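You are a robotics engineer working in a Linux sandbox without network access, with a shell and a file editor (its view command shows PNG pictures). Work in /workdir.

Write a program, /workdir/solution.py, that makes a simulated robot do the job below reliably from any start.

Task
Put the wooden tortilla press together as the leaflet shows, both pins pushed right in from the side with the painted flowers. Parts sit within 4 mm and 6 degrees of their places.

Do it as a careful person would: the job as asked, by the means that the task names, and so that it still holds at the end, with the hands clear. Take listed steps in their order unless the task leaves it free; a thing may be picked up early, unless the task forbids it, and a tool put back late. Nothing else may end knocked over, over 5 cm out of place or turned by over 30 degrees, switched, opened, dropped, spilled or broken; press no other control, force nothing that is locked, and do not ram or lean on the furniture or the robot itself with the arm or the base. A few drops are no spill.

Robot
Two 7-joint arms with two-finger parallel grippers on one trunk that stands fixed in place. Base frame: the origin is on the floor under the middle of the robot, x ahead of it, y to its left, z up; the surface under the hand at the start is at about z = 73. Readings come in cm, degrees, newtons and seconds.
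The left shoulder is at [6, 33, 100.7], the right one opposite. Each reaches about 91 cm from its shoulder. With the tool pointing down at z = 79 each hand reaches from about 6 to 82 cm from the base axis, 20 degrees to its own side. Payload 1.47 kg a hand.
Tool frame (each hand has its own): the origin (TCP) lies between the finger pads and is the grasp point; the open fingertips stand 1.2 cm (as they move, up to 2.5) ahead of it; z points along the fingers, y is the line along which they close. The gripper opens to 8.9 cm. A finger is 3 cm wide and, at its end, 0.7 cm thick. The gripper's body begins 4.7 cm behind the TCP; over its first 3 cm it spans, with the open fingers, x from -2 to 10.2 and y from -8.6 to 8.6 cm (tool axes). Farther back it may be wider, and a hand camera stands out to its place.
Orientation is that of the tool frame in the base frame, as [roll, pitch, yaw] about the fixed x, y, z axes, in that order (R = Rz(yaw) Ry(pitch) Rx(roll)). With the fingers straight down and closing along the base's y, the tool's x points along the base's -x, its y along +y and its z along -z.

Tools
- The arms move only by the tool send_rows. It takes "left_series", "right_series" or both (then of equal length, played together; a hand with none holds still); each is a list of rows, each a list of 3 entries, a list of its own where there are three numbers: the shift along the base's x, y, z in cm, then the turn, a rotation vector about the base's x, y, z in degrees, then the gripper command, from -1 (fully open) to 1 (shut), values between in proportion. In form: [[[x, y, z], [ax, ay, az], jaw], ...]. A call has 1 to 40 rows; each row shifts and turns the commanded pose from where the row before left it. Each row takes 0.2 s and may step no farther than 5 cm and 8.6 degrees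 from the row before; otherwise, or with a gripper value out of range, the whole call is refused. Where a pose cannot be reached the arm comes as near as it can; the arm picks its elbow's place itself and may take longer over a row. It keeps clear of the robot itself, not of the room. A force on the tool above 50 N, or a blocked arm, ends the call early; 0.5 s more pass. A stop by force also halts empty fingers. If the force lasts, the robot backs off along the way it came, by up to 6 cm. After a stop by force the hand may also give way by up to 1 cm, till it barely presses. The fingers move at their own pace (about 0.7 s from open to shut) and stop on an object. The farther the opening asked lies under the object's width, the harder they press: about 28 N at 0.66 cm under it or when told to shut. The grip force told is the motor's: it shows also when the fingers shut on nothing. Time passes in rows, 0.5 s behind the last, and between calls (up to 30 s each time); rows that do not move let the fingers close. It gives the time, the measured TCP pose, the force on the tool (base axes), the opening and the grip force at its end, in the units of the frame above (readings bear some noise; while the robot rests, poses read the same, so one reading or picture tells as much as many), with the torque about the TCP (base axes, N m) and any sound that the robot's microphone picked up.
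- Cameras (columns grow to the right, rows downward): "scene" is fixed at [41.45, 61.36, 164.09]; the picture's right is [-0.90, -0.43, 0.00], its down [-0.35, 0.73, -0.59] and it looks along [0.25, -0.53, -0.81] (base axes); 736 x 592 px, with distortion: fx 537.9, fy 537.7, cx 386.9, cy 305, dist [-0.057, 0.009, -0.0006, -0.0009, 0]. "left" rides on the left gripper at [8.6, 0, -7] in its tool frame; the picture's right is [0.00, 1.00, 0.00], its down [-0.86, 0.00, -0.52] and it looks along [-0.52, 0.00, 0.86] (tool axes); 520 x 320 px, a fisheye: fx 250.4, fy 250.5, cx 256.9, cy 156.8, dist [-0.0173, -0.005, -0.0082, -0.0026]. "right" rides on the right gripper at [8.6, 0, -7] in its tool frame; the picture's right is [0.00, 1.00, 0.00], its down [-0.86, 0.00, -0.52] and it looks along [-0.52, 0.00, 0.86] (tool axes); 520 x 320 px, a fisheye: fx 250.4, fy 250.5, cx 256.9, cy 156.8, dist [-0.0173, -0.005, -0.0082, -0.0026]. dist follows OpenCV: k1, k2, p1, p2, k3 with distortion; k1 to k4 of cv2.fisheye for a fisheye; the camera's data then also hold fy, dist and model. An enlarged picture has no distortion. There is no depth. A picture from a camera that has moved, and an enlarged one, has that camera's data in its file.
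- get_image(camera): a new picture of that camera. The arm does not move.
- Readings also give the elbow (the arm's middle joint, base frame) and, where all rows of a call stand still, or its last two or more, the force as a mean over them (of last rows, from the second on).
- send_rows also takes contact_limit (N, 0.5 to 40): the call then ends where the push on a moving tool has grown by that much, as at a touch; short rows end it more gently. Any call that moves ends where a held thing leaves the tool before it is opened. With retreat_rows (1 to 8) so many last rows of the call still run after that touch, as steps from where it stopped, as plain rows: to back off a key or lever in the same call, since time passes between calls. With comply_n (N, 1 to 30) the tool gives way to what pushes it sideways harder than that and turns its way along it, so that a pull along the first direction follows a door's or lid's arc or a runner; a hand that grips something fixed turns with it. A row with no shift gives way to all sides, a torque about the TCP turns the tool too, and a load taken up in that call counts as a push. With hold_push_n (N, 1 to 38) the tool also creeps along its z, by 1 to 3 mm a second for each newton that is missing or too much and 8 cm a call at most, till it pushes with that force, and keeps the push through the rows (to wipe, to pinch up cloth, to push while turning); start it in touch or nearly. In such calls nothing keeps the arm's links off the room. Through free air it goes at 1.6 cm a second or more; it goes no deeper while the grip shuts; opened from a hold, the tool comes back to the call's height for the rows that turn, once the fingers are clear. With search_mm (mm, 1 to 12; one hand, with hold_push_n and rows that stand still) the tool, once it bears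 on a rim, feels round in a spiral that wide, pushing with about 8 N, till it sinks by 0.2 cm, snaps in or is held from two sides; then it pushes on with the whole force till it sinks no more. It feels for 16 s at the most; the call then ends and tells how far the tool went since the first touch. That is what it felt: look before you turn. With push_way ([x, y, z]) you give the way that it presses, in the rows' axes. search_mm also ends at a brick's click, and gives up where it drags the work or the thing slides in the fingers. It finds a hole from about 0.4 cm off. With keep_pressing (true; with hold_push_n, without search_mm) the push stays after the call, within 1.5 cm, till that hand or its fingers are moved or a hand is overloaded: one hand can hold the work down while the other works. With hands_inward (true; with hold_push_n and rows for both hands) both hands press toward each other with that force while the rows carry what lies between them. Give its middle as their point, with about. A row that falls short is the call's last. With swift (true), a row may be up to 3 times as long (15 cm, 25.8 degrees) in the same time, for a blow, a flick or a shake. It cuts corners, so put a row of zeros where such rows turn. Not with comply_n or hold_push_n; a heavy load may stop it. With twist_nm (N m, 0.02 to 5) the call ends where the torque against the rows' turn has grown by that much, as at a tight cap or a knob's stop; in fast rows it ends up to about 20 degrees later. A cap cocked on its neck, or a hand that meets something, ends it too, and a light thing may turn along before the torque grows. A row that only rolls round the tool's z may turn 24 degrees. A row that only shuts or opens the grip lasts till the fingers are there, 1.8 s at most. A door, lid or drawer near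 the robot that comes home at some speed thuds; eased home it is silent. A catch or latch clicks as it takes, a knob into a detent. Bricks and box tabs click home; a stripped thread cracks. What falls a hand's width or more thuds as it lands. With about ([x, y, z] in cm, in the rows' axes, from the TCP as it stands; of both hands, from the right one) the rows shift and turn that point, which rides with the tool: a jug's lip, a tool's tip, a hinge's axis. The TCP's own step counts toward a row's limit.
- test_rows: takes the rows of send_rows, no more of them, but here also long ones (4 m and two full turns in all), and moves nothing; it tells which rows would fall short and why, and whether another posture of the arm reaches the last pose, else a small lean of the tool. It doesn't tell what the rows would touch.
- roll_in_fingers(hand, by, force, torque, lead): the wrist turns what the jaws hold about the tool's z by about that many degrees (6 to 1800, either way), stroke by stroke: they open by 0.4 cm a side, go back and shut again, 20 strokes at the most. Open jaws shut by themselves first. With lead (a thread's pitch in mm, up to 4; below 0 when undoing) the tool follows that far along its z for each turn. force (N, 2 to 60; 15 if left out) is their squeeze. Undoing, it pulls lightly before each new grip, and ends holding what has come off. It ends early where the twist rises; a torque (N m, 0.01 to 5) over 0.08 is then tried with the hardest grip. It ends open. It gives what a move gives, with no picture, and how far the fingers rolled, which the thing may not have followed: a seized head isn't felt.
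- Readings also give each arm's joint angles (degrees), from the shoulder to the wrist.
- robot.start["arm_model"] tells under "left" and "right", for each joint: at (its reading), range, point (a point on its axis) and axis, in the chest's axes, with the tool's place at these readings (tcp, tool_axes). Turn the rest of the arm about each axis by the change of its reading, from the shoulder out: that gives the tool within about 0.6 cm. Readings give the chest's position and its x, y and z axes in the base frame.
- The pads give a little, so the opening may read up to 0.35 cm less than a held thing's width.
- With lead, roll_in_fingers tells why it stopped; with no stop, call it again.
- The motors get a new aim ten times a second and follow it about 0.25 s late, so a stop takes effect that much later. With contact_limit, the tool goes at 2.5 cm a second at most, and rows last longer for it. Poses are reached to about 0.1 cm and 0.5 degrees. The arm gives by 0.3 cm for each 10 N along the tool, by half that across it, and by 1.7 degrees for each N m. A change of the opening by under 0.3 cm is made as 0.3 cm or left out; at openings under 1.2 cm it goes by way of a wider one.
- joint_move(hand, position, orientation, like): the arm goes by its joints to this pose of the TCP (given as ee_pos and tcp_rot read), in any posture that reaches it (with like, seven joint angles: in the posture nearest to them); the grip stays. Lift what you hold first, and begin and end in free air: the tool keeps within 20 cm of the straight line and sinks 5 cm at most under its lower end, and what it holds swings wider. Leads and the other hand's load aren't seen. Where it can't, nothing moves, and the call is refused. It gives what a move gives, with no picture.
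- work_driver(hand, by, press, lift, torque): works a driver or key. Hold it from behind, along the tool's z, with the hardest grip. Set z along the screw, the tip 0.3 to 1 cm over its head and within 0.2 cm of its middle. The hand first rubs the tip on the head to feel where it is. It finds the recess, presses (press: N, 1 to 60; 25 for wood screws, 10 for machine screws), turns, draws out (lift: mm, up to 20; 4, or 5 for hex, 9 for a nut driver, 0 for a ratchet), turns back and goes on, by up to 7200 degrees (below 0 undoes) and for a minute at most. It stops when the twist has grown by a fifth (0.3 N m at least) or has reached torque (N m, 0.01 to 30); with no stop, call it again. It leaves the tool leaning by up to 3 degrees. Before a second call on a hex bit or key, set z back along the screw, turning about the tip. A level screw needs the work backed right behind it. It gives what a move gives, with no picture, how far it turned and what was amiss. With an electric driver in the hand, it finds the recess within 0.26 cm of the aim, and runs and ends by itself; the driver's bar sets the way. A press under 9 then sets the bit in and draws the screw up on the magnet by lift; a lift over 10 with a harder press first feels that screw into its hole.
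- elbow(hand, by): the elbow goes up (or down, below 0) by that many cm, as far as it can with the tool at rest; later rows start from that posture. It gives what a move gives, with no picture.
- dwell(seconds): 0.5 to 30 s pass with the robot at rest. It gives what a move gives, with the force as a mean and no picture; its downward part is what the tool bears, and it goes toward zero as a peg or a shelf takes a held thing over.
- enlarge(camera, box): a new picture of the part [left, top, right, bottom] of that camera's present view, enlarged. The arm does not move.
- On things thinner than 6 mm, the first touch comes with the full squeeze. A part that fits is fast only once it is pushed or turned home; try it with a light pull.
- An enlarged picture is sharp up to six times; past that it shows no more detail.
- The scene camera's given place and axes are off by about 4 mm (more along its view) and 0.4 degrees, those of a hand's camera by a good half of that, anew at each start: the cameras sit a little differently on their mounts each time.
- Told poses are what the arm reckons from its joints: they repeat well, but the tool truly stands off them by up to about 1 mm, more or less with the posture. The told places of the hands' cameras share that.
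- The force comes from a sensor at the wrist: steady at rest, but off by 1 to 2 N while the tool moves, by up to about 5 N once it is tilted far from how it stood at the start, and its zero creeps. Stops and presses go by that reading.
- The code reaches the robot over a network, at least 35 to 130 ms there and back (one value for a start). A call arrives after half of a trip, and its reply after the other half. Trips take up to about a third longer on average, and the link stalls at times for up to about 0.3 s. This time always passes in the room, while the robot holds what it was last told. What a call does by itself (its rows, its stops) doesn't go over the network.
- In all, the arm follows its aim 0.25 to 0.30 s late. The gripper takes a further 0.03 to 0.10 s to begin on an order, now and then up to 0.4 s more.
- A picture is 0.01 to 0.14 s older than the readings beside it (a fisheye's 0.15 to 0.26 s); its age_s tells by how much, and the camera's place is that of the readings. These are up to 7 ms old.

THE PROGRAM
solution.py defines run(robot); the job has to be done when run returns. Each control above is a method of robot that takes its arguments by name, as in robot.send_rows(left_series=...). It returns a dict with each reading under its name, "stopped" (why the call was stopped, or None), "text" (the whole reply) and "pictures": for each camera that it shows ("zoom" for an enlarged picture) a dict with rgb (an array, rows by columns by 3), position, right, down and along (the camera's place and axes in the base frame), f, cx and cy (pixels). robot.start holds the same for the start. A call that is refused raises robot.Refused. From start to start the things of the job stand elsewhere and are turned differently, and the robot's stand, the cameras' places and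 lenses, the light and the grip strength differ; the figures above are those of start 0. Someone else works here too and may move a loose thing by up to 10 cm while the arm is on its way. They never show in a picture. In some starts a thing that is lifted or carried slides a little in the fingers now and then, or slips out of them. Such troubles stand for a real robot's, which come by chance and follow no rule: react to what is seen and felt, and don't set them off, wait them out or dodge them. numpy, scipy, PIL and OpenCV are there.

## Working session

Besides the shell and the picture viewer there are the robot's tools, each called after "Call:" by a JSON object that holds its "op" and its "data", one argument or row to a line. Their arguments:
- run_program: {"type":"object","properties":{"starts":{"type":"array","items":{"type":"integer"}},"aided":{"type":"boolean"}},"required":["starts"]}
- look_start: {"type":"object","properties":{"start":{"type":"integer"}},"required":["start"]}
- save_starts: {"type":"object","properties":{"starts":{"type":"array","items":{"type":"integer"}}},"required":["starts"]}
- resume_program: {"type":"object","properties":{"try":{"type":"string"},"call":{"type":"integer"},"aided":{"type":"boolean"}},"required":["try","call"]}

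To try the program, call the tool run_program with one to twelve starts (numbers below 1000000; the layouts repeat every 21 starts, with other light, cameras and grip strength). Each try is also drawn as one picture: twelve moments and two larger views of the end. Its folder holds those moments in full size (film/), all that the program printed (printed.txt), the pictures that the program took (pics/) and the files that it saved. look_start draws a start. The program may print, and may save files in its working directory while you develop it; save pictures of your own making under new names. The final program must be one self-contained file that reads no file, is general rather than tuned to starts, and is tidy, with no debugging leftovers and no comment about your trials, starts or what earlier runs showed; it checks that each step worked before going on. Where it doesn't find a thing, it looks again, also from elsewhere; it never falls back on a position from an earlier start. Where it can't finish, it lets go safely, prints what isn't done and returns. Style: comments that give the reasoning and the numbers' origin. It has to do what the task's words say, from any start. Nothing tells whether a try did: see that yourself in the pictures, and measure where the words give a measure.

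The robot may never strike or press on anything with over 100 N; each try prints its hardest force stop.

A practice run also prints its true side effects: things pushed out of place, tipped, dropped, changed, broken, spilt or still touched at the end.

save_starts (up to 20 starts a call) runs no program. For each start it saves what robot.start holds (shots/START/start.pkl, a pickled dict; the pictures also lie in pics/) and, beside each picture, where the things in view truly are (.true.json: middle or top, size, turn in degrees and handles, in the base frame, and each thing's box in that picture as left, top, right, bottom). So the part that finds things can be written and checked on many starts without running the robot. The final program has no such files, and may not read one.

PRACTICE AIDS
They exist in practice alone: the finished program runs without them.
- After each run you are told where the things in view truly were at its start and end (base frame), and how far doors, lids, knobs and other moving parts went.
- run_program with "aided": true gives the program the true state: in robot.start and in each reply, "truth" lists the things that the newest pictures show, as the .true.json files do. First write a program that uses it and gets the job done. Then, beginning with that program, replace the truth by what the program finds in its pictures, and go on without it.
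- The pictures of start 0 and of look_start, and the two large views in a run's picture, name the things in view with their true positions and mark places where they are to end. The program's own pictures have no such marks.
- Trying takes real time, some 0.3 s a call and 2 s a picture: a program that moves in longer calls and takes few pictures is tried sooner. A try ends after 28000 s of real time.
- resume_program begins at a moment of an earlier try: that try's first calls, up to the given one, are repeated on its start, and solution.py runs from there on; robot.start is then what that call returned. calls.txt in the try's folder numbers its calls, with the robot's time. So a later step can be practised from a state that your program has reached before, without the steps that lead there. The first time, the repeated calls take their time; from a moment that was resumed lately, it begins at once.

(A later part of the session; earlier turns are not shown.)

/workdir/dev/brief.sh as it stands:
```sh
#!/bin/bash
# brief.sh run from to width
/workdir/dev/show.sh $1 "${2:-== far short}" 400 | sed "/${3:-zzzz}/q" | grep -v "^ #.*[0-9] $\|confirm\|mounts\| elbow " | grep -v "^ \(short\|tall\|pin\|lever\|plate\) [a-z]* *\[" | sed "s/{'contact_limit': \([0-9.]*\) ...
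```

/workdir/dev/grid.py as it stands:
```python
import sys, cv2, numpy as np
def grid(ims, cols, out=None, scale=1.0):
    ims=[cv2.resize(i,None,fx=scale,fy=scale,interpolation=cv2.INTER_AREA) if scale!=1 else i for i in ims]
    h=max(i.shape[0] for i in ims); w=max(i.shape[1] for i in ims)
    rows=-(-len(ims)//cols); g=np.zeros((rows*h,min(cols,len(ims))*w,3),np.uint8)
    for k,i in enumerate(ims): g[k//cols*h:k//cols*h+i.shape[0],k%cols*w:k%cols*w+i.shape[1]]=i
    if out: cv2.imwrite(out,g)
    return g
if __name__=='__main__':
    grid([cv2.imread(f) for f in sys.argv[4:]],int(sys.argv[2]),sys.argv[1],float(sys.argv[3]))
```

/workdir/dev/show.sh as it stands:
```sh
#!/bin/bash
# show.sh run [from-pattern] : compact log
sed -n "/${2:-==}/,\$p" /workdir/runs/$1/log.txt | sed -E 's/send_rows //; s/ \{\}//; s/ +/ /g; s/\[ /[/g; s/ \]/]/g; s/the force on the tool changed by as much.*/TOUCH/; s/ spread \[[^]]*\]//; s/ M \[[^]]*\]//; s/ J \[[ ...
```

```bash
cd /workdir; dev/brief.sh 017_start3 | head -100; grep -h "test_rows" runs/017_start3/log.txt | cut -c1-330 | head -3
```

```text
== far short post: short post right cost 2.4 w3.0 from [65.25 -18.02 79.78] to [68.22 11.09 80.68] final tilt 30
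 picked slip [0.04 0.06 -0.14 0.19 -0.16 -0.17]
 d004 sup 0.90/47 base 0.86 slip [-0.04 -0.05 0.35 0.18 0.17 -0.07] off [0.07 0.25 5.16 -0.4 0.05 -0.19]
 d005 sup 0.92/48 base 0.83 slip [-0.05 -0.01 0.29 -0.15 0.33 -0.26] off [-0. 0.04 3.03 -0.21 0.16 0.55]
 d006 sup 0.95/46 base 0.84 left 0.07 off [-0.01 0.01 0.04 0.51 -0.07 -0.7]
== near short post: short post right cost 1.0 w1.8 from [72.27 -35.35 79.78] to [63.3 11.04 80.69] final tilt 20
 picked slip [0.03 0.02 -0.11 0.05 0.35 0.05]
 #84 t160 r n40 at [63.81 7.61 93.22] F [0.3 -0.4 0.2] w 0.0 STOP 40 : the held thing left the tool
!! Trying again: the right arm stopped on its way: stopped in row 40 : the held thing left the tool
== survey 2 base [65.81 -0.26 77.31] -89.9 d009_surv.jpg
== near short post: short post left cost 11.2 w3.0 from [61.53 17.38 77.33] to [32.6 -12.26 73.88] stopover tilt 17
 picked slip [0.06 -0.12 0.07 0.25 0.9 -0.22]
 #144 t274 l n14 c4 at [34.93 -12.17 76.26] F [-0.1 0.2 0.4] w 3.0 STOP 13 : TOUCH
== near short post: short post left cost 7.3 w3.0 from [32.63 -12.23 73.86] to [34.76 -12.26 78.88] stopover tilt 40
 picked slip [0.09 -0.02 -0.14 -0.17 1.1 0.35]
 #159 t304 l n14 c4 at [32.61 -12.29 80.85] F [-0.3 0.5 -0.7] w 3.0 STOP 14 : TOUCH
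== near short post: short post left cost 0.3 w1.8 from [34.78 -12.32 78.88] to [63.3 11.04 80.69] final tilt 10
 picked slip [0.38 0.03 0.89 0.12 -7.96 0.]
 #172 t322 l n16 at [42.42 -6.4 88.23] F [0.4 0.6 0.] w 0.0 STOP 5 : the held thing left the tool
!! Trying again: the left arm stopped on its way: stopped in row 5 : the held thing left the tool
== survey 3 base [65.81 -0.26 77.31] -89.9 d014_surv.jpg
== near short post: short post right cost 7.3 w3.0 from [33.86 -2.72 73.86] to [34.7 23.74 78.88] stopover tilt 40
 picked slip [0.07 -0.1 -0.13 0.14 1.06 0.07]
 test_rows: right hand would fall short: row 16, 17, 18, 19, 20, 21, 22, 23, 24 (row 16: the arm would meet the other arm; short by 0.6 cm and 6.0 degrees; no clear postu
 test_rows: right hand would fall short: row 18, 19, 20, 21, 22, 23, 24, 25 (row 18: the arm would meet the other arm; short by 1.0 cm and 10.0 degrees; no clear posture 
 test_rows: right hand would fall short: row 24, 25, 26, 27 (row 24: the arm would meet the other arm; short by 0.8 cm and 8.0 degrees; no clear posture reaches the last 
 test_rows: right hand would fall short: row 18, 19, 20, 21, 22, 23, 24, 25 (row 18: the arm would meet the other arm; short by 0.3 cm and 3.0 degrees; no clear posture r
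 test_rows: right hand would fall short: row 25, 26, 27, 28 (row 25: the arm would meet the other arm; short by 0.6 cm and 6.0 degrees; no clear posture reaches the last 
 test_rows: right hand would fall short: row 21, 22, 23, 24, 25, 26 (row 21: the arm would meet the other arm; short by 1.1 cm and 10.0 degrees; no clear posture reaches 
 test_rows: right hand would fall short: row 26, 27, 28, 29 (row 26: the arm would meet the other arm; short by 0.4 cm and 4.0 degrees; no clear posture reaches the last 
 test_rows: right hand would fall short: row 22, 23, 24, 25, 26, 27 (row 22: the arm would meet the other arm; short by 0.5 cm and 5.0 degrees; no clear posture reaches t
 test_rows: right hand would fall short: row 27, 28, 29, 30 (row 27: the arm would meet the other arm; short by 0.5 cm and 5.0 degrees; no clear posture reaches the last 
 test_rows: right hand would fall short: row 25, 26, 27, 28 (row 25: the arm would meet the other arm; short by 1.1 cm and 10.0 degrees; no clear posture reaches the last
 test_rows: right hand would fall short: row 29, 30, 31 (row 29: the arm would meet the other arm; short by 3.1 cm and 6.0 degrees; no clear posture reaches the last pose
 test_rows: right hand would fall short: row 27, 28, 29 (row 27: the arm would meet the other arm; short by 4.7 cm and 0.0 degrees; no clear posture reaches the last pose
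 test_rows: right hand would fall short: row 30, 31, 32 (row 30: the arm would meet the other arm; short by 4.6 cm and 0.0 degrees; no clear posture reaches the last pose
 test_rows: right hand would fall short: row 28, 29, 30 (row 28: the arm would meet the other arm; short by 4.7 cm and 0.0 degrees; no clear posture reaches the last pose
 test_rows: right hand would fall short: row 31, 32, 33 (row 31: the arm would meet the other arm; short by 4.6 cm and 0.0 degrees; no clear posture reaches the last pose
 test_rows: right hand would fall short: row 29, 30, 31 (row 29: the arm would meet the other arm; short by 3.0 cm and 0.0 degrees; no clear posture reaches the last pose
 test_rows: right hand would fall short: row 31, 32, 33 (row 31: the arm would meet the other arm; short by 3.0 cm and 0.0 degrees; no clear posture reaches the last pose
 test_rows: right hand would fall short: row 29, 30, 31 (row 29: the arm would meet the other arm; short by 3.2 cm and 0.0 degrees; no clear posture reaches the last pose
 test_rows: right hand would fall short: row 32, 33, 34 (row 32: the arm would meet the other arm; short by 3.2 cm and 0.0 degrees; no clear posture reaches the last pose
!! Trying again: the right arm finds no way.
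 #247 t421 r n15 c4 at [36.77 -0.36 80.69] F [0.1 -0.2 0.1] w 3.0 STOP 15 : TOUCH
== near short post: short post left cost 0.3 w1.8 from [34.72 -0.32 78.88] to [63.3 11.04 80.69] final tilt 10
 picked slip [0.51 0.05 0.83 0.14 -7.14 0.18]
 d017 sup 0.72/42 base 0.65 slip [0.51 0.07 0.51 0.55 -7.27 1.05] off [0.08 0.18 5.71 0.44 -0.02 -1.2]
 d018 sup 0.88/42 base 0.72 slip [0.1 0.08 -0.2 0.26 -0.2 0.3] off [-0.28 -0.02 3.88 -0.08 -7.21 1.05]
 d019 sup 0.85/41 base 0.72 slip [0.07 0.09 -0.1 0.07 -0.01 -0.06] off [0.02 0.02 2.99 -0.44 -0.26 0.34]
 d020 sup 0.89/41 base 0.70 slip [0.11 0.1 -0.14 0.16 -0.43 -0.17] off [-0.03 -0.01 3.07 0.18 0.64 -0.15]
 d021 sup 0.91/37 base 0.69 left 0.09 off [0.04 -0.02 0.11 0.04 -0.53 0.09]
== plate: plate left cost 0.7 w3.0 from [56.89 26.32 77.28] to [65.68 11.08 80.73] final tilt 0
 picked slip [0.05 -0.05 0.02 -0.2 0.39 -0.]
 d023 sup 0.70/173 base 0.59 slip [-0.06 -0.14 0.22 -0.34 2.89 -0.07] off [0.07 0.05 6.14 0.14 2.62 -0.04]
 d024 sup 0.73/195 base 0.69 slip [-0.07 -0.17 0.28 -0.32 2.61 -0.05] off [0.06 -0.05 3.51 -0.19 -0.48 0.42]
 d025 sup 0.72/194 base 0.69 slip [-0.04 -0.16 0.26 -0.29 2.68 -0.11] off [-0.05 -0.05 3.66 0.28 -0.03 -0.1]
 d026 sup 0.71/220 base 0.77 left 0.05 off [-0.03 0.04 0.02 0.25 -0.04 -0.13]
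== plate's pin: pin left cost 1.1 w2.3 from [51.18 -20.31 75.59] to [62.19 11.01 80.71] final tilt 15
 picked slip [-0.01 -0.06 0.02 -0.17 -1.1 -0.85]
 d028 sup 0.86/13 base 0.61 slip [-0.03 -0.05 -0.02 -0.22 -0.68 -0.89] off [-0.01 -10.23 3.03 -0.68 0.31 0.11]
 d029 sup 0.85/13 base 0.54 slip [0.01 -0.03 0.22 -0.24 -5.75 -0.96] off [0.07 -8.47 -0.09 5.01 -0.32 0.36]
 d030 sup 0.88/14 base 0.54 slip [-0.1 -0.03 0.02 -0.29 -0.71 -1.01] off [0.03 -8.7 -0.02 -4.7 0.02 -0.09]
 d031 sup 0.88/13 base 0.58 slip [-0.03 -0.05 -0.07 -0.26 -0.82 -1.05] off [-0. -8.49 0.02 -0.09 0.17 -0.23]
 d032 sup 0.78/25 base 0.62 left -0.04 off [-0.04 -0.33 -0.04 -1.06 -0.67 -0.1]
 d033 sup 0.81/25 base 0.67 left -0.04 off [-0.05 -0.14 -0.01 0.99 -0.74 0.19]
== far tall post: tall post right cost 0.1 w1.8 from [71.15 -19.72 82.48] to [68.25 -11.51 83.42] final tilt 10
 picked slip [0.03 -0.01 -0.06 0.53 0.3 -0.16]
 d035 sup 0.90/48 base 0.73 slip [0.27 -0.09 -0.14 0.24 -0.97 -0.69] off [0.25 0.11 5.67 -0.67 0.32 1.07]
 d036 sup 0.92/42 base 0.69 slip [0.32 -0.13 -0.2 0.2 -1.15 -0.82] off [-0.07 0.02 3.04 0.06 0.35 0.13]
 d037 sup 0.92/42 base 0.69 slip [0.29 -0.14 -0.14 0.13 -1.23 -0.79] off [-0. 0.1 3.12 -0.12 -0.13 -0.31]
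 d038 sup 0.91/42 base 0.70 slip [0.34 -0.12 -0.19 0.1 -1.26 -1.03] off [-0.03 -0.06 3.09 -0.19 -0.14 0.41]
 #392 t634 r n10 c8 at [68.15 -11.44 86.84] F [0. -0.7 -0.1] w 1.81 STOP 4 : TOUCH
 d039 sup 0.92/43 base 0.70 slip [0.2 -0.11 -0.11 -0.2 -0.2 -0.27] off [-0.23 0.11 3.97 -0.25 -1.07 -0.78]
 d040 sup 0.93/42 base 0.73 slip [0.23 -0.1 -0.12 -0.24 -0.13 0.13] off [-0.02 0.02 3.13 0.05 0.11 -0.39]
 d041 sup 0.86/42 base 0.68 left 0.15 off [0.2 0.04 0.38 -0.4 0.24 0.3]
 d042 sup 0.82/43 base 0.67 left 0.15 off [0.19 0.05 0.43 -0.4 -0.06 0.13]
 d043 sup 0.81/42 base 0.69 left 0.15 off [0.17 0.05 0.42 -0.36 -0.31 -0.03]
!! Trying again: the far tall post doesn't sit in its place.
== far tall post: tall post right cost 0.2 w1.8 from [68.21 -11.72 83.74] to [68.15 -11.53 83.33] final tilt 11
 picked slip [-0.07 -0.13 0.17 -0.7 0.33 -0.25]
 d045 sup 0.93/47 base 0.75 slip [-0.1 -0.15 0.27 -0.71 0.1 0.37] off [-0.04 -0.08 5.39 -0.17 0.15 -0.98]
 d046 sup 0.93/41 base 0.67 slip [-0.06 -0.16 0.19 -0.69 -0.12 0.43] off [0.02 0.05 3.12 -0.25 0.23 -0.08]
 d047 sup 0.94/41 base 0.70 left 0.23 off [0.03 0.11 0.16 -0.61 -1.54 0.08]
== near tall post: tall post right cost 0.3 w1.8 from [65.77 -33.74 82.48] to [63.16 -11.54 83.3] final tilt 10
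 picked slip [0.04 0.09 -0.13 0.66 -0.13 -0.08]
 d049 sup 1.00/47 base 0.67 slip [-0.19 0.1 -0.02 0.41 0.57 0.17] off [0.27 -0.19 5.31 0.61 1.57 -0.3]
 d050 sup 0.98/44 base 0.61 slip [-0.13 0.09 -0.07 0.45 0.36 0.23] off [0.07 -0.05 3.1 0.18 -0.07 -0.01]
 d051 sup 0.95/46 base 0.58 left 0.06 off [-0.05 -0.04 0.08 0.28 0.09 -0.03]
== lever: lever right cost 0.5 w3.0 from [39.3 11.32 74.27] to [65.86 -11.47 83.44] final tilt 0
 picked slip [0. 0.07 -0.03 0.07 -0.39 0.13]
 d053 sup 0.87/80 base 0.73 slip [-0.02 -0.12 -0.03 0.21 -0.08 -0.06] off [-0.08 0.17 6.01 -0.32 -0.43 0.33]
 d054 sup 0.90/82 base 0.74 slip [-0.03 -0.12 -0.04 0.45 -0.08 -0.03] off [0.04 0.04 3.43 0.28 0.05 -0.39]
 d055 sup 0.94/107 base 0.68 left 0.07 off [-0.01 0.03 0.07 0.59 -0.41 0.04]
== lever's pin: pin left cost 1.4 w2.3 from [51.19 -27.31 75.59] to [62.44 -11.53 83.37] final tilt 20
 picked slip [-0.06 -0.02 -0.11 -0.02 -0.16 -0.1]
 d057 sup 0.80/13 base 0.62 slip [-0.04 -0.04 -0.24 -0.02 -0.02 -0.14] off [-0.13 -10.18 3.08 -0.88 -0.01 -0.15]
 d058 sup 0.82/13 base 0.56 slip [-0.05 -0.01 -0.12 -0.15 -0.5 -0.36] off [0.04 -8.55 0.02 0.03 0.21 0.04]
 d059 sup 0.81/13 base 0.55 slip [-0.09 -0.04 -0.11 -0.16 -0.1 -0.4] off [0.02 -8.6 0.23 -0.38 -0.14 0.09]
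 d060 sup 0.90/25 base 0.48 left -0.04 off [0.06 -0.16 0.01 0.99 -1.82 -1.13]
!! The press is together.
   test_rows: right hand would fall short: row 16, 17, 18, 19, 20, 21, 22, 23, 24 (row 16: the arm would meet the other arm; short by 0.6 cm and 6.0 degrees; no clear posture reaches the last pose from here; it does with the tool turned by [0.0, 30.0, 0.0] degrees about the base axes)
   test_rows: right hand would fall short: row 18, 19, 20, 21, 22, 23, 24, 25 (row 18: the arm would meet the other arm; short by 1.0 cm and 10.0 degrees; no clear posture reaches the last pose from here; it does with the tool turned by [0.0, 30.0, 0.0] degrees about the base axes)
   test_rows: right hand would fall short: row 24, 25, 26, 27 (row 24: the arm would meet the other arm; short by 0.8 cm and 8.0 degrees; no clear posture reaches the last pose from here; it does with the tool turned by [0.0, 30.0, 0.0] degrees about the base axes)
```

```bash
cd /workdir; dev/show.sh 017_start5 "== lever's pin" 200 | head -24 | cut -c1-190; python3 dev/grid.py /tmp/a.png 1 1.0 runs/017_start5/d065_meas.jpg runs/017_start5/d066_meas.jpg runs/017_start5/d071_meas.jpg
```

```text
== lever's pin: pin left cost 1.4 w2.3 from [51.2 -27.34 75.7] to [62.69 -11.4 83.42] final tilt 20
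 #449 t700 r n23 at [30.92 -48.08 103.02] F [-0.1 -0.5 0.1] w 4.32 
 #450 t701 elbow r n0 {'hand': 'right', 'by': 25} at [30.97 -48.04 103.03] F [-0.1 -0.6 0.1] w 4.32 right hand out of reach, approached as far as the arm can: row 1
 #451 t703 r n1 at [30.94 -48.06 103.04] F [-0.2 -0.6 0.] w 8.88 
 #453 t712 l n40 at [43.22 -9.78 103.1] F [-0.4 -1. -0.7] w 3.55 
 #454 t716 l n18 at [48.33 -27.46 84.3] F [0. -1.1 -0.4] w 3.55 
 confirm d063_conf.jpg [('pi', 0.86, 13)]
 #457 t717 l n2 at [48.36 -27.38 83.27] F [-0.1 -0.6 -0.7] w 3.55 
 #458 t721 l n6 {'contact_limit': 6.0} at [48.39 -27.36 77.2] F [0.3 -1.1 -0.3] w 3.55 
 #459 t722 l n1 at [48.4 -27.35 77.21] F [0.5 -0.8 0.] w 2.24 
 #460 t723 l n4 at [48.39 -27.4 81.32] F [0.1 -1. -1.1] w 2.24 
 picked slip [-0.18 -0.03 0.09 -0.13 -0.01 -0.47]
 #463 t726 l n10 at [49.8 -10.74 87.96] F [-0.2 -1. -1.2] w 2.24 
 #464 t727 elbow l n0 {'hand': 'left', 'by': 25} at [49.81 -10.75 88.] F [0. -0.9 -0.8] w 2.24 left hand out of reach, approached as far as the arm can: row 1
 meas d064 sup 0.82/14 base 0.60 slip [-0.15 -0.06 0.07 -0.2 -0.04 -0.76] off [-0.07 -9.97 3.09 -0.13 0.23 0.11] err [0.25 -0.06 0.02] [-0.01 0.01 0.11]0.8 [0.01 -0. 0.12]0.7 [-0.07 -0.01 0.
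 #468 t731 l n7 {'contact_limit': 6.0} at [51.19 -10.82 84.91] F [0. -1.2 -1.2] w 2.24 
 meas d065 sup 0.68/14 base 0.49 slip [-0.34 -0.05 0.18 -0.4 0.81 -1.19] off [-0.09 -8.63 0.11 -1.06 0.11 0.66] err [0.43 0.01 -0.07] [-0.01 0.04 0.]0.9 [-0.03 0.02 0.26]0.6 [0.16 -0.2 0.18]
 #472 t734 l n5 {'contact_limit': 6.0} at [51.17 -10.84 84.82] F [0. -0.7 -1.1] w 2.24 
 meas d066 sup 0.76/10 base 0.55 slip [-0.5 -0.09 -0.79 -0.59 25.63 -0.99] off [-0.02 -9.82 0.1 -24.67 0.4 -0.23] err [-0.93 -0.08 -1.37] [0.04 -0.01 0.06]0.9 [-0.04 0.05 0.05]0.5 [0.11 -0.1
!! Trying again: the lever's pin has shifted too far in the fingers.
 #478 t739 l n9 at [48.43 -27.43 84.19] F [-0.2 -0.8 -0.9] w 2.24 
 #479 t744 l n6 {'contact_limit': 4} at [48.35 -27.34 77.28] F [-0.9 1.7 -1.3] w 2.24 
 #480 t746 l n1 at [48.32 -27.38 77.33] F [0.2 -0.8 -0.5] w 3.65 
 #481 t747 l n6 at [48.37 -27.41 84.25] F [0.1 -0.4 -0.3] w 3.65 
```

View /tmp/a.png

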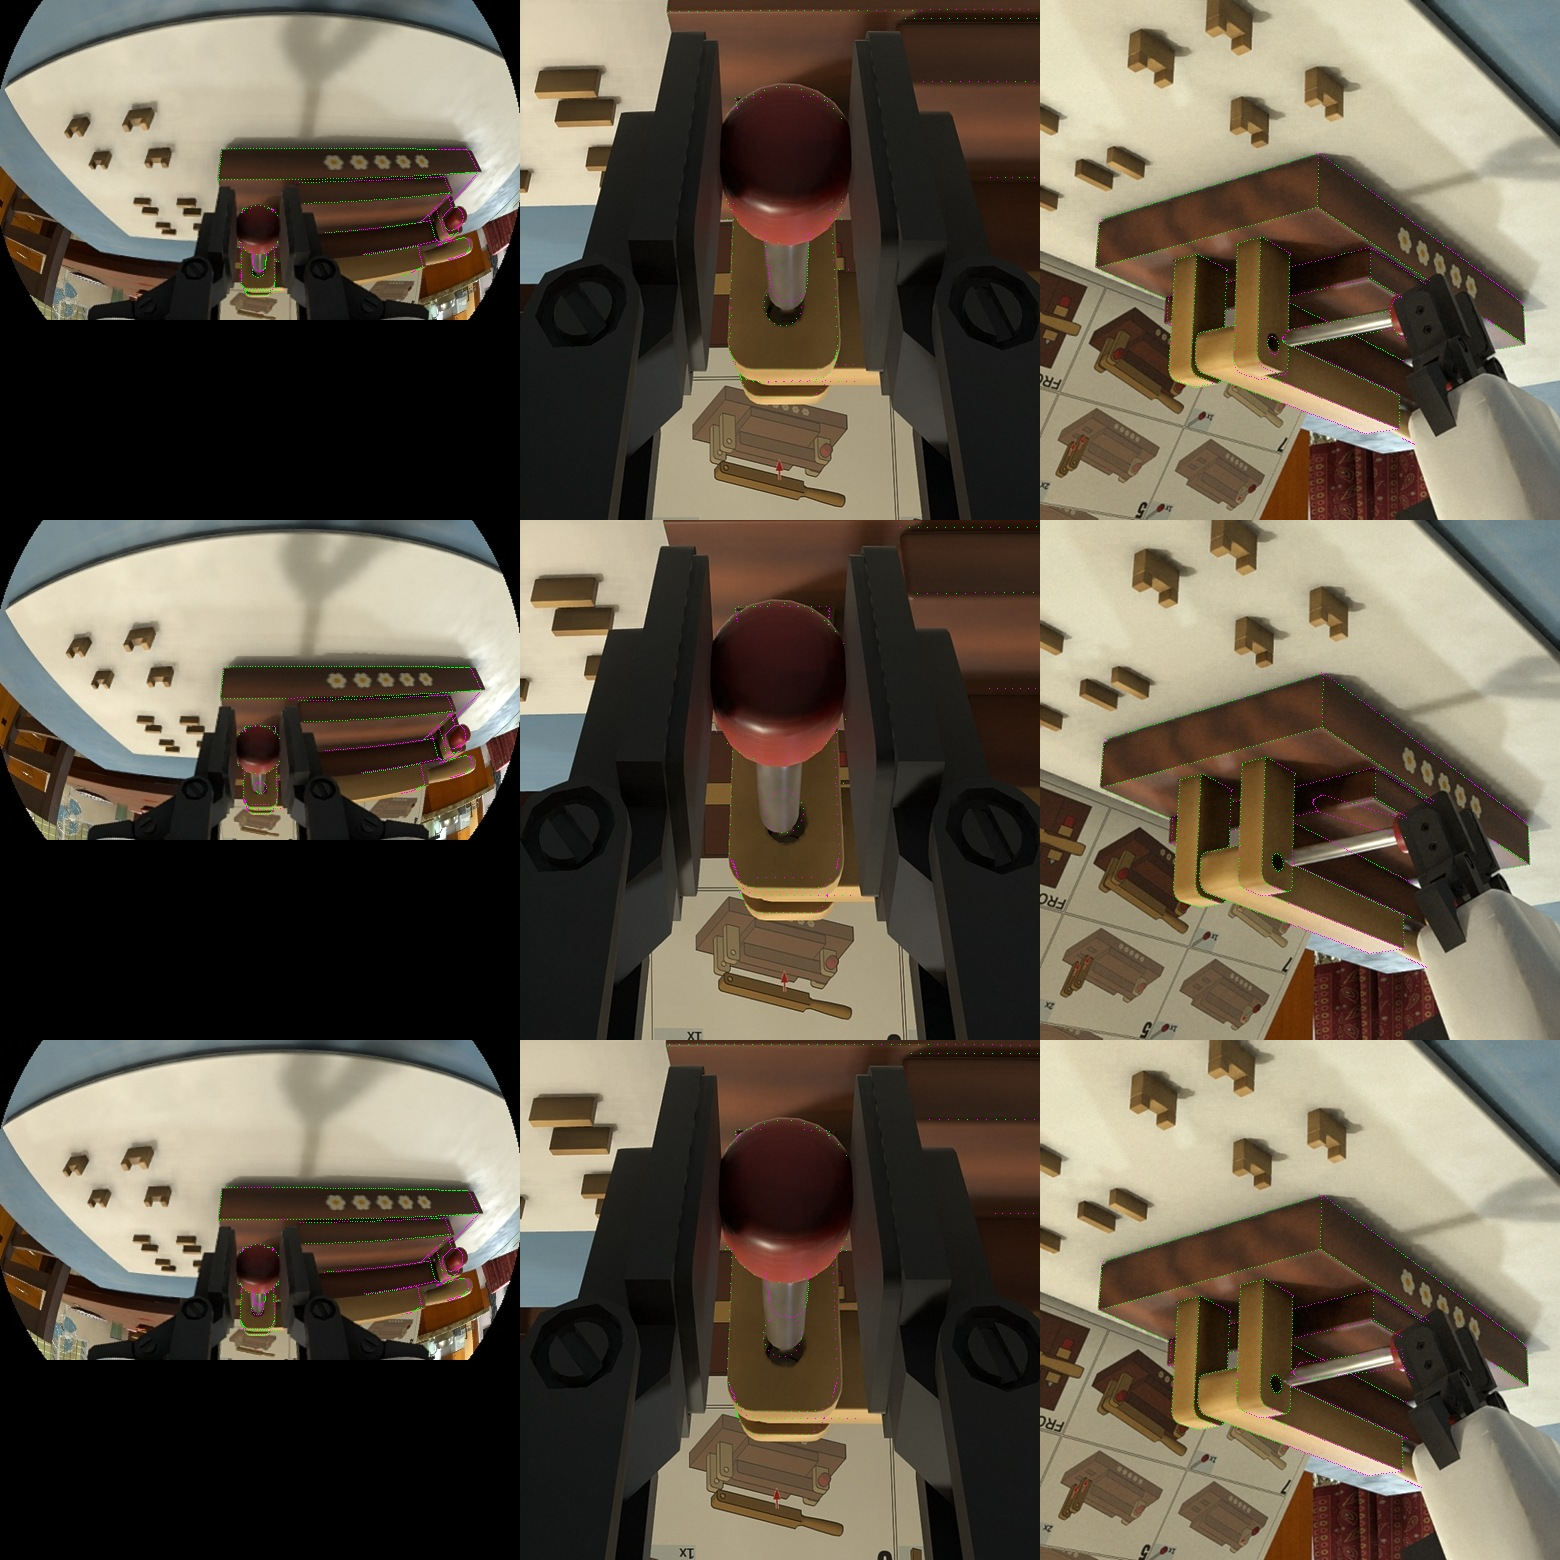

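```bash
cd /workdir && wc -l dev/src/*.py dev/dbg.py dev/replay.py
```

```text
  225 dev/src/10_geom.py
  115 dev/src/20_models.py
  259 dev/src/30_vision.py
  203 dev/src/40_robot.py
  125 dev/src/45_parts.py
   91 dev/src/50_find.py
  222 dev/src/60_bench.py
  137 dev/src/65_plan.py
  247 dev/src/70_job.py
   94 dev/dbg.py
   31 dev/replay.py
 1749 total
```

```bash
cd /workdir && cat dev/src/10_geom.py dev/src/20_models.py
```

```text
import copy
import functools
import itertools

import cv2
import numpy as np
from scipy.spatial import ConvexHull
from scipy.spatial.transform import Rotation

# --------------------------------------------------------------------------
# Poses: 4 x 4 matrices, cm and degrees
# --------------------------------------------------------------------------

X, Y, Z = np.eye(3)
SAME = np.eye(4)


def pose(at=(0, 0, 0), turn=(0, 0, 0)):
    """A pose from a position and a rotation vector or matrix."""
    T = SAME.copy()
    turn = np.asarray(turn, float)
    T[:3, :3] = turn if turn.ndim == 2 else cv2.Rodrigues(np.radians(turn))[0]
    T[:3, 3] = at
    return T


def turned(axis, angle):
    return pose(turn=np.asarray(axis) * angle)


def shifted(T, by):
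    return pose(by) @ T


def inv(T):
    return pose(-T[:3, :3].T @ T[:3, 3], T[:3, :3].T)


def apply(T, points):
    return np.asarray(points) @ T[:3, :3].T + T[:3, 3]


def rotvec(T):
    return Rotation.from_matrix(T[:3, :3]).as_rotvec(degrees=True)


def unit(v):
    v = np.asarray(v, float)
    return v / np.maximum(np.linalg.norm(v, axis=-1, keepdims=True), 1e-9)


def heading(v):
    return np.degrees(np.arctan2(v[1], v[0]))


def wrap(angle):
    return (angle + 180) % 360 - 180


def angle_between(a, b):
    return np.degrees(np.arccos(np.clip(unit(a) @ unit(b), -1, 1)))


def gap(A, B, point=(0, 0, 0)):
    """How far two poses of one thing differ: (cm at its point, degrees)."""
    return np.linalg.norm(apply(A, point) - apply(B, point)), np.linalg.norm(rotvec(inv(A) @ B))


# --------------------------------------------------------------------------
# Shapes: convex pieces (what hides and what collides) and edges (what is seen)
# --------------------------------------------------------------------------

class Shape:
    """Each edge is kept with the normals of its two faces; from these a view
    tells whether it is an outline, a visible crease, or not to be seen."""

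    def __init__(self, material=None):
        self.material = self.current = material
        self.pieces, self.hulls, self.lines, self.line_materials = [], [], [], []

    def made_of(self, material):
        """Sets the material of what is added from here on."""
        self.current = material
        return self

    def solid(self, points):
        hull = ConvexHull(points)
        middle = (hull.min_bound + hull.max_bound) / 2
        self.pieces.append((np.unique(hull.equations.round(5), axis=0), middle,
                            np.linalg.norm(hull.points - middle, axis=1).max()))
        self.hulls.append(hull)
        return self

    def prism(self, profile, y0, y1, frame=SAME, seen=True):
        """A convex (x, z) profile, listed anticlockwise, drawn out along y."""
        a = np.array([[x, y0, z] for x, z in profile], float)
        b = a + [0, y1 - y0, 0]
        side = unit(np.cross(Y, np.roll(a, -1, 0) - a))
        for i in range(len(a) * seen):
            for p, q, m, n in ((a[i - 1], a[i], side[i - 1], -Y), (b[i - 1], b[i], side[i - 1], Y),
                               (a[i], b[i], side[i - 1], side[i])):
                self.line(p, q, m, n, frame)
        return self.solid(apply(frame, np.vstack([a, b])))

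    def box(self, xs, ys, zs, frame=SAME, seen=True):
        return self.prism(rounded(xs, zs), *ys, frame, seen)

    def lathe(self, profile, frame=SAME, sides=32):
        """A (y, radius) profile turned about y."""
        angles = np.arange(sides) * 2 * np.pi / sides
        spokes = np.c_[np.cos(angles), 0 * angles, np.sin(angles)]
        rings = [y * Y + r * spokes for y, r in profile]
        faces = [np.tile(-Y, (sides, 1))]
        for a, b in zip(rings, rings[1:]):
            faces.append(unit(np.cross(b - a, np.roll(a + b, -1, 0) - a - b)))
        faces.append(np.tile(Y, (sides, 1)))
        for k, ring in enumerate(rings):
            for i in range(sides):
                self.line(ring[i - 1], ring[i], faces[k][i - 1], faces[k + 1][i - 1], frame)
                if k:
                    self.line(rings[k - 1][i], ring[i], faces[k][i - 1], faces[k][i], frame)
        return self.solid(apply(frame, np.vstack([ring[::4] for ring in rings])))

    def rim(self, points, normal):
        """The rim of a hole in a face; it shows as long as the face does."""
        for p, q in zip(points, np.roll(points, -1, 0)):
            self.line(p, q, normal, 0 * normal)
        return self

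    def bore(self, radius, half_length):
        """The rims of a hole along y through the origin."""
        angles = np.arange(20) * np.pi / 10
        for side in (-1, 1):
            self.rim(np.c_[radius * np.cos(angles), 0 * angles + side * half_length,
                           radius * np.sin(angles)], side * Y)
        return self

    def line(self, p, q, m, n, frame=SAME):
        self.lines.append([apply(frame, p), apply(frame, q), frame[:3, :3] @ m, frame[:3, :3] @ n])
        self.line_materials.append(self.current)

    def done(self, spacing=0.25):
        """Spreads sample points along the edges."""
        self.corners = np.vstack([hull.points for hull in self.hulls])
        self.middle = (self.corners.min(0) + self.corners.max(0)) / 2
        self.radius = np.linalg.norm(self.corners - self.middle, axis=1).max()
        lines = np.array(self.lines).reshape(-1, 4, 3)
        length = np.linalg.norm(lines[:, 1] - lines[:, 0], axis=1)
        count = np.ceil(length / spacing).astype(int)
        self.index = np.repeat(np.arange(len(lines)), count)
        self.share = np.concatenate([(np.arange(n) + 0.5) / n for n in count] + [[]])
        p, q, self.face_a, self.face_b = lines[self.index].transpose(1, 0, 2)
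        self.points = p + (q - p) * self.share[:, None]
        self.tangent = unit(q - p)
        self.step = (length / np.maximum(count, 1))[self.index]
        self.materials = np.array(self.line_materials)[self.index]
        return self

    def skin(self):
        """Points on the pieces' faces, about 0.6 cm apart, for collision checks."""
        points = []
        for hull in self.hulls:
            for a, b, c in hull.points[hull.simplices]:
                n = int(max(np.linalg.norm([a - b, b - c, c - a], axis=1)) / 0.4) + 1
                i, j = np.triu_indices(n + 1)
                points.append(a + np.outer(i / n, b - a) + np.outer(1 - j / n, c - a))
        points = np.vstack([self.corners] + points)
        return points[np.unique(np.round(points / 0.6), axis=0, return_index=True)[1]]

    def template(self):
        """Points inside the shape, and points just round it."""
        points = np.random.default_rng(0).uniform(self.corners.min(0) - 1.5, self.corners.max(0) + 1.5, (6000, 3))
        distance = self.distances(points)
        return points[distance < -0.3][:150], points[(distance > 0.5) & (distance < 1.4)][:200]

    def hides(self, eye, points, margin=0.0):
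        """Which sight lines from the eye to the points run through the shape."""
        hidden = np.zeros(len(points), bool)
        sight = points - eye
        far = np.maximum(np.einsum("ij,ij->i", sight, sight), 1e-9)

        def passing(middle, radius):
            toward = sight @ (middle - eye)
            along = (toward / far).clip(0, 1)
            miss = along * (along * far - 2 * toward) + (middle - eye) @ (middle - eye)
            return (miss < (radius + 2 * abs(margin)) ** 2).nonzero()[0]

        for planes, middle, radius in self.pieces if len(passing(self.middle, self.radius)) else ():
            near = passing(middle, radius)
            if len(near):
                height = planes[:, :3] @ eye + planes[:, 3] - margin
                rate = planes[:, :3] @ sight[near].T
                rate[np.abs(rate) < 1e-9] = 1e-9
                cut = -height[:, None] / rate
                hidden[near] |= np.where(rate < 0, cut, 0).max(0, initial=0) < np.where(rate > 0, cut, 1).min(0, initial=1)
        return hidden

    def distances(self, points, enough=3.0):
        """The points' distances from the shape (below 0 inside), never overstated."""
        least = np.full(len(points), float(enough))
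        for planes, middle, radius in self.pieces:
            near = (np.einsum("ij,ij->i", points - middle, points - middle) < (radius + enough) ** 2).nonzero()[0]
            least[near] = np.minimum(least[near], (planes[:, :3] @ points[near].T + planes[:, 3:]).max(0))
        return least


def rounded(xs, zs, radii=(0, 0, 0, 0)):
    """A rectangle's profile; the corners' radii run anticlockwise from low x, low z."""
    profile = []
    for k, (i, j) in enumerate(((0, 0), (1, 0), (1, 1), (0, 1))):
        r = radii[k]
        x, z = xs[i] + r * (1 - 2 * i), zs[j] + r * (1 - 2 * j)
        for a in np.radians(180 + 90 * k + np.linspace(0, 90, 6 if r else 1)):
            profile.append((x + r * np.cos(a), z + r * np.sin(a)))
    return profile


def clearances(shape, T, bodies):
    """The shape's distance from each of the bodies, as far as it's under 2.5 cm."""
    middle = apply(T, shape.middle)
    return [body.distances(apply(inv(U) @ T, shape.skin), 2.5).min()
            if body.distances(apply(inv(U), [middle]), shape.radius + 3)[0] < shape.radius + 2.5 else 2.5
            for body, U in bodies]


# --------------------------------------------------------------------------
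# The kit. Press frame: origin in the middle of the base's top, x from the
# short posts to the tall ones, y away from the flowers (the way the pins go
# in), z up. A part's origin is the middle of its hole, a pin's is under its
# head, so that in the finished press all frames are parallel. The sizes are
# the product's own, measured in close-up pictures.
# --------------------------------------------------------------------------

PALE, DARK, RED, STEEL, WHITE, BLACK = range(6)
HINGE_X, POST_Y = 11.3, 2.5          # the mortises' middles
MORTISE_DEPTH = 2.5
PLATE_HINGE_Z, LEVER_HINGE_Z = 3.4, 6.1
POST_FACE_Y = POST_Y + 0.9           # a pin's head ends against this face
POST_TOP = 1.6                       # above the hole
HEAD_LENGTH, SHAFT_LENGTH = 1.85, 8.0
BOARD_Z, TABLE_Z = -3.4, -4.3


def make_post(length):
    # The edges are eased, so that the post looks 0.2 mm smaller on each side
    # than its 3 x 1.8 cm, and the last 2.2 mm of the foot are chamfered.
    foot = POST_TOP - length
    post = Shape(PALE).prism(rounded((-1.478, 1.478), (foot + 0.22, POST_TOP), (0, 0, 0.66, 0.66)),
                             -0.88, 0.88)
    post.box((-1.3, 1.3), (-0.7, 0.7), (foot, foot + 0.3), seen=False)
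    return post.bore(0.54, 0.88).done()


def make_base():
    base = Shape(DARK).box((-14.5, 14.5), (-8.6, 8.6), (BOARD_Z, 0))
    rim = np.array([[-1, -1, 0], [1, -1, 0], [1, 1, 0], [-1, 1, 0]]) * [1.543, 0.962, 0]
    for x in (-HINGE_X, HINGE_X):
        for y in (-POST_Y, POST_Y):
            base.rim(rim + [x, y, 0], Z)
    return base.done()


def make_fittings():
    """The cleats and the pins' rests on the board."""
    fittings = Shape(PALE)
    for x in (20.15, 26.25):
        for y in (0.7, 3.3, 8.2, 10.8):
            fittings.box((x - 1.25, x + 1.25), (y - 0.3, y + 0.3), (BOARD_Z, BOARD_Z + 0.8), seen=False)
    for x in (20.1, 27.1):
        for y in (-13.3, -8.5):
            fittings.box((x - 1.2, x + 1.2), (y - 0.42, y + 0.42), (BOARD_Z, BOARD_Z + 1.7), seen=False)
    return fittings.done()


BASE = make_base()
FITTINGS = make_fittings()
BOARD = Shape(WHITE).box((-37, 37), (-20, 16), (TABLE_Z, BOARD_Z)).done()
TABLE = Shape().box((-60, 60), (-45, 37), (TABLE_Z - 4, TABLE_Z), seen=False).done()
LEAFLET = Shape().box((-21.2, 21.2), (0, 12), (0, 29.9), seen=False).done()      # with its stand
LEAFLET_PLACE = pose((0, 17.3, TABLE_Z), -X * 25)
SHORT_POST, TALL_POST = make_post(7.5), make_post(10.2)
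PLATE = (Shape(DARK).box((3.12, 19.42), (-8.16, 8.16), (-3.4, -1.4))
         .prism(rounded((-1.5, 19.2), (-1.4, 1.4), (0.7, 0, 0.7, 0.7)), -1.487, 1.487)
         .bore(0.56, 1.487).done())
LEVER = (Shape(PALE).prism(rounded((-18.3, 1.39), (-1.29, 1.29), (0, 0.7, 0.7, 0)), -1.49, 1.49)
         .lathe([(18.3, 1.23), (19.6, 0.96), (22.3, 1.12), (25.8, 1.24), (27.7, 1.2), (28.25, 0.98)],
                turned(Z, 90))
         .bore(0.56, 1.49).done())
HEAD_PROFILE = [(-HEAD_LENGTH, 0.9), (0.08 - HEAD_LENGTH, 1.06), (0.27 - HEAD_LENGTH, 1.165), (-0.6, 1.165), (0, 1.12)]
PIN_HEAD = Shape(RED).lathe(HEAD_PROFILE).done()
PIN = (Shape(RED).lathe(HEAD_PROFILE)
       .made_of(STEEL).lathe([(0, 0.5), (SHAFT_LENGTH - 0.52, 0.5), (SHAFT_LENGTH, 0.17)]).done())


# --------------------------------------------------------------------------
# The hand, in its tool frame
# --------------------------------------------------------------------------

FULL_OPENING = 8.89


def fingertip(opening):
    """How far the tips stand ahead of the TCP. Each finger swings on a 5.5 cm
    link, which takes it from 1.2 cm when open to 2.5 cm when nearly shut."""
    return np.sqrt(5.5 ** 2 - (opening / 2 - 0.9) ** 2) - 3.0


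def pad_edges(opening):
    """The two edges of each pad that the hand's own camera sees against the room.
    The pad lies 1 mm inside the finger's sides and 2.6 mm inside its tip."""
    pads, end = Shape(BLACK), fingertip(opening) - 0.26
    for side in (-1, 1):
        y = side * opening / 2
        pads.line((-1.2, y, end), (1.3, y, end), -side * Y, Z)
        pads.line((-1.4, y, end - 0.2), (-1.4, y, end - 3), -side * Y, -X)
    return pads.box((-1.4, 1.4), (-0.1, 0.1), (end - 3.4, end), seen=False).done()


@functools.lru_cache(maxsize=None)
def hand_shape(opening, with_camera=True):
    hand, tip, pad = Shape(), fingertip(opening), opening / 2

    def both_sides(*slices):
        for side in (-1, 1):
            hand.solid([(x * half_width, side * y, z) for half_width, y, z in slices for x in (-1, 1)])

    both_sides((1.5, pad, tip), (1.5, pad + 0.7, tip), (1.5, pad, tip - 4), (1.5, pad + 0.7, tip - 4))
    both_sides((0.9, pad + 0.3, tip - 1.1), (0.9, pad + 1.35, tip - 1.1), (1.0, pad + 0.3, tip - 5.3),
               (1.0, pad + 1.6, tip - 3.9))
    both_sides((1.6, pad + 0.3, tip - 4.1), (1.6, pad + 1.8, tip - 3.9), (1.6, pad + 3.6, tip - 5.5),
               (1.6, pad + 4.1, tip - 6.6), (1.6, 4.6, -9.5), (1.6, 1.3, -7.5))
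    hand.solid([(x * half_width, y * half_span, z) for x in (-1, 1) for y in (-1, 1)
                for half_width, half_span, z in ((2, 3.2, -4.7), (2.4, 5.0, -8), (3.8, 4.6, -11), (3.8, 3.8, -15))])
    if with_camera:
        hand.box((6.8, 10.8), (-1.9, 1.9), (-9.8, -5.2), seen=False)     # the camera,
        hand.box((2.0, 8.0), (-1.0, 1.0), (-10.5, -7.6), seen=False)     # its bracket
        hand.box((-4.6, 4.6), (-4.6, 4.6), (-30, -15), seen=False)       # and the wrist
    return hand.done()
```

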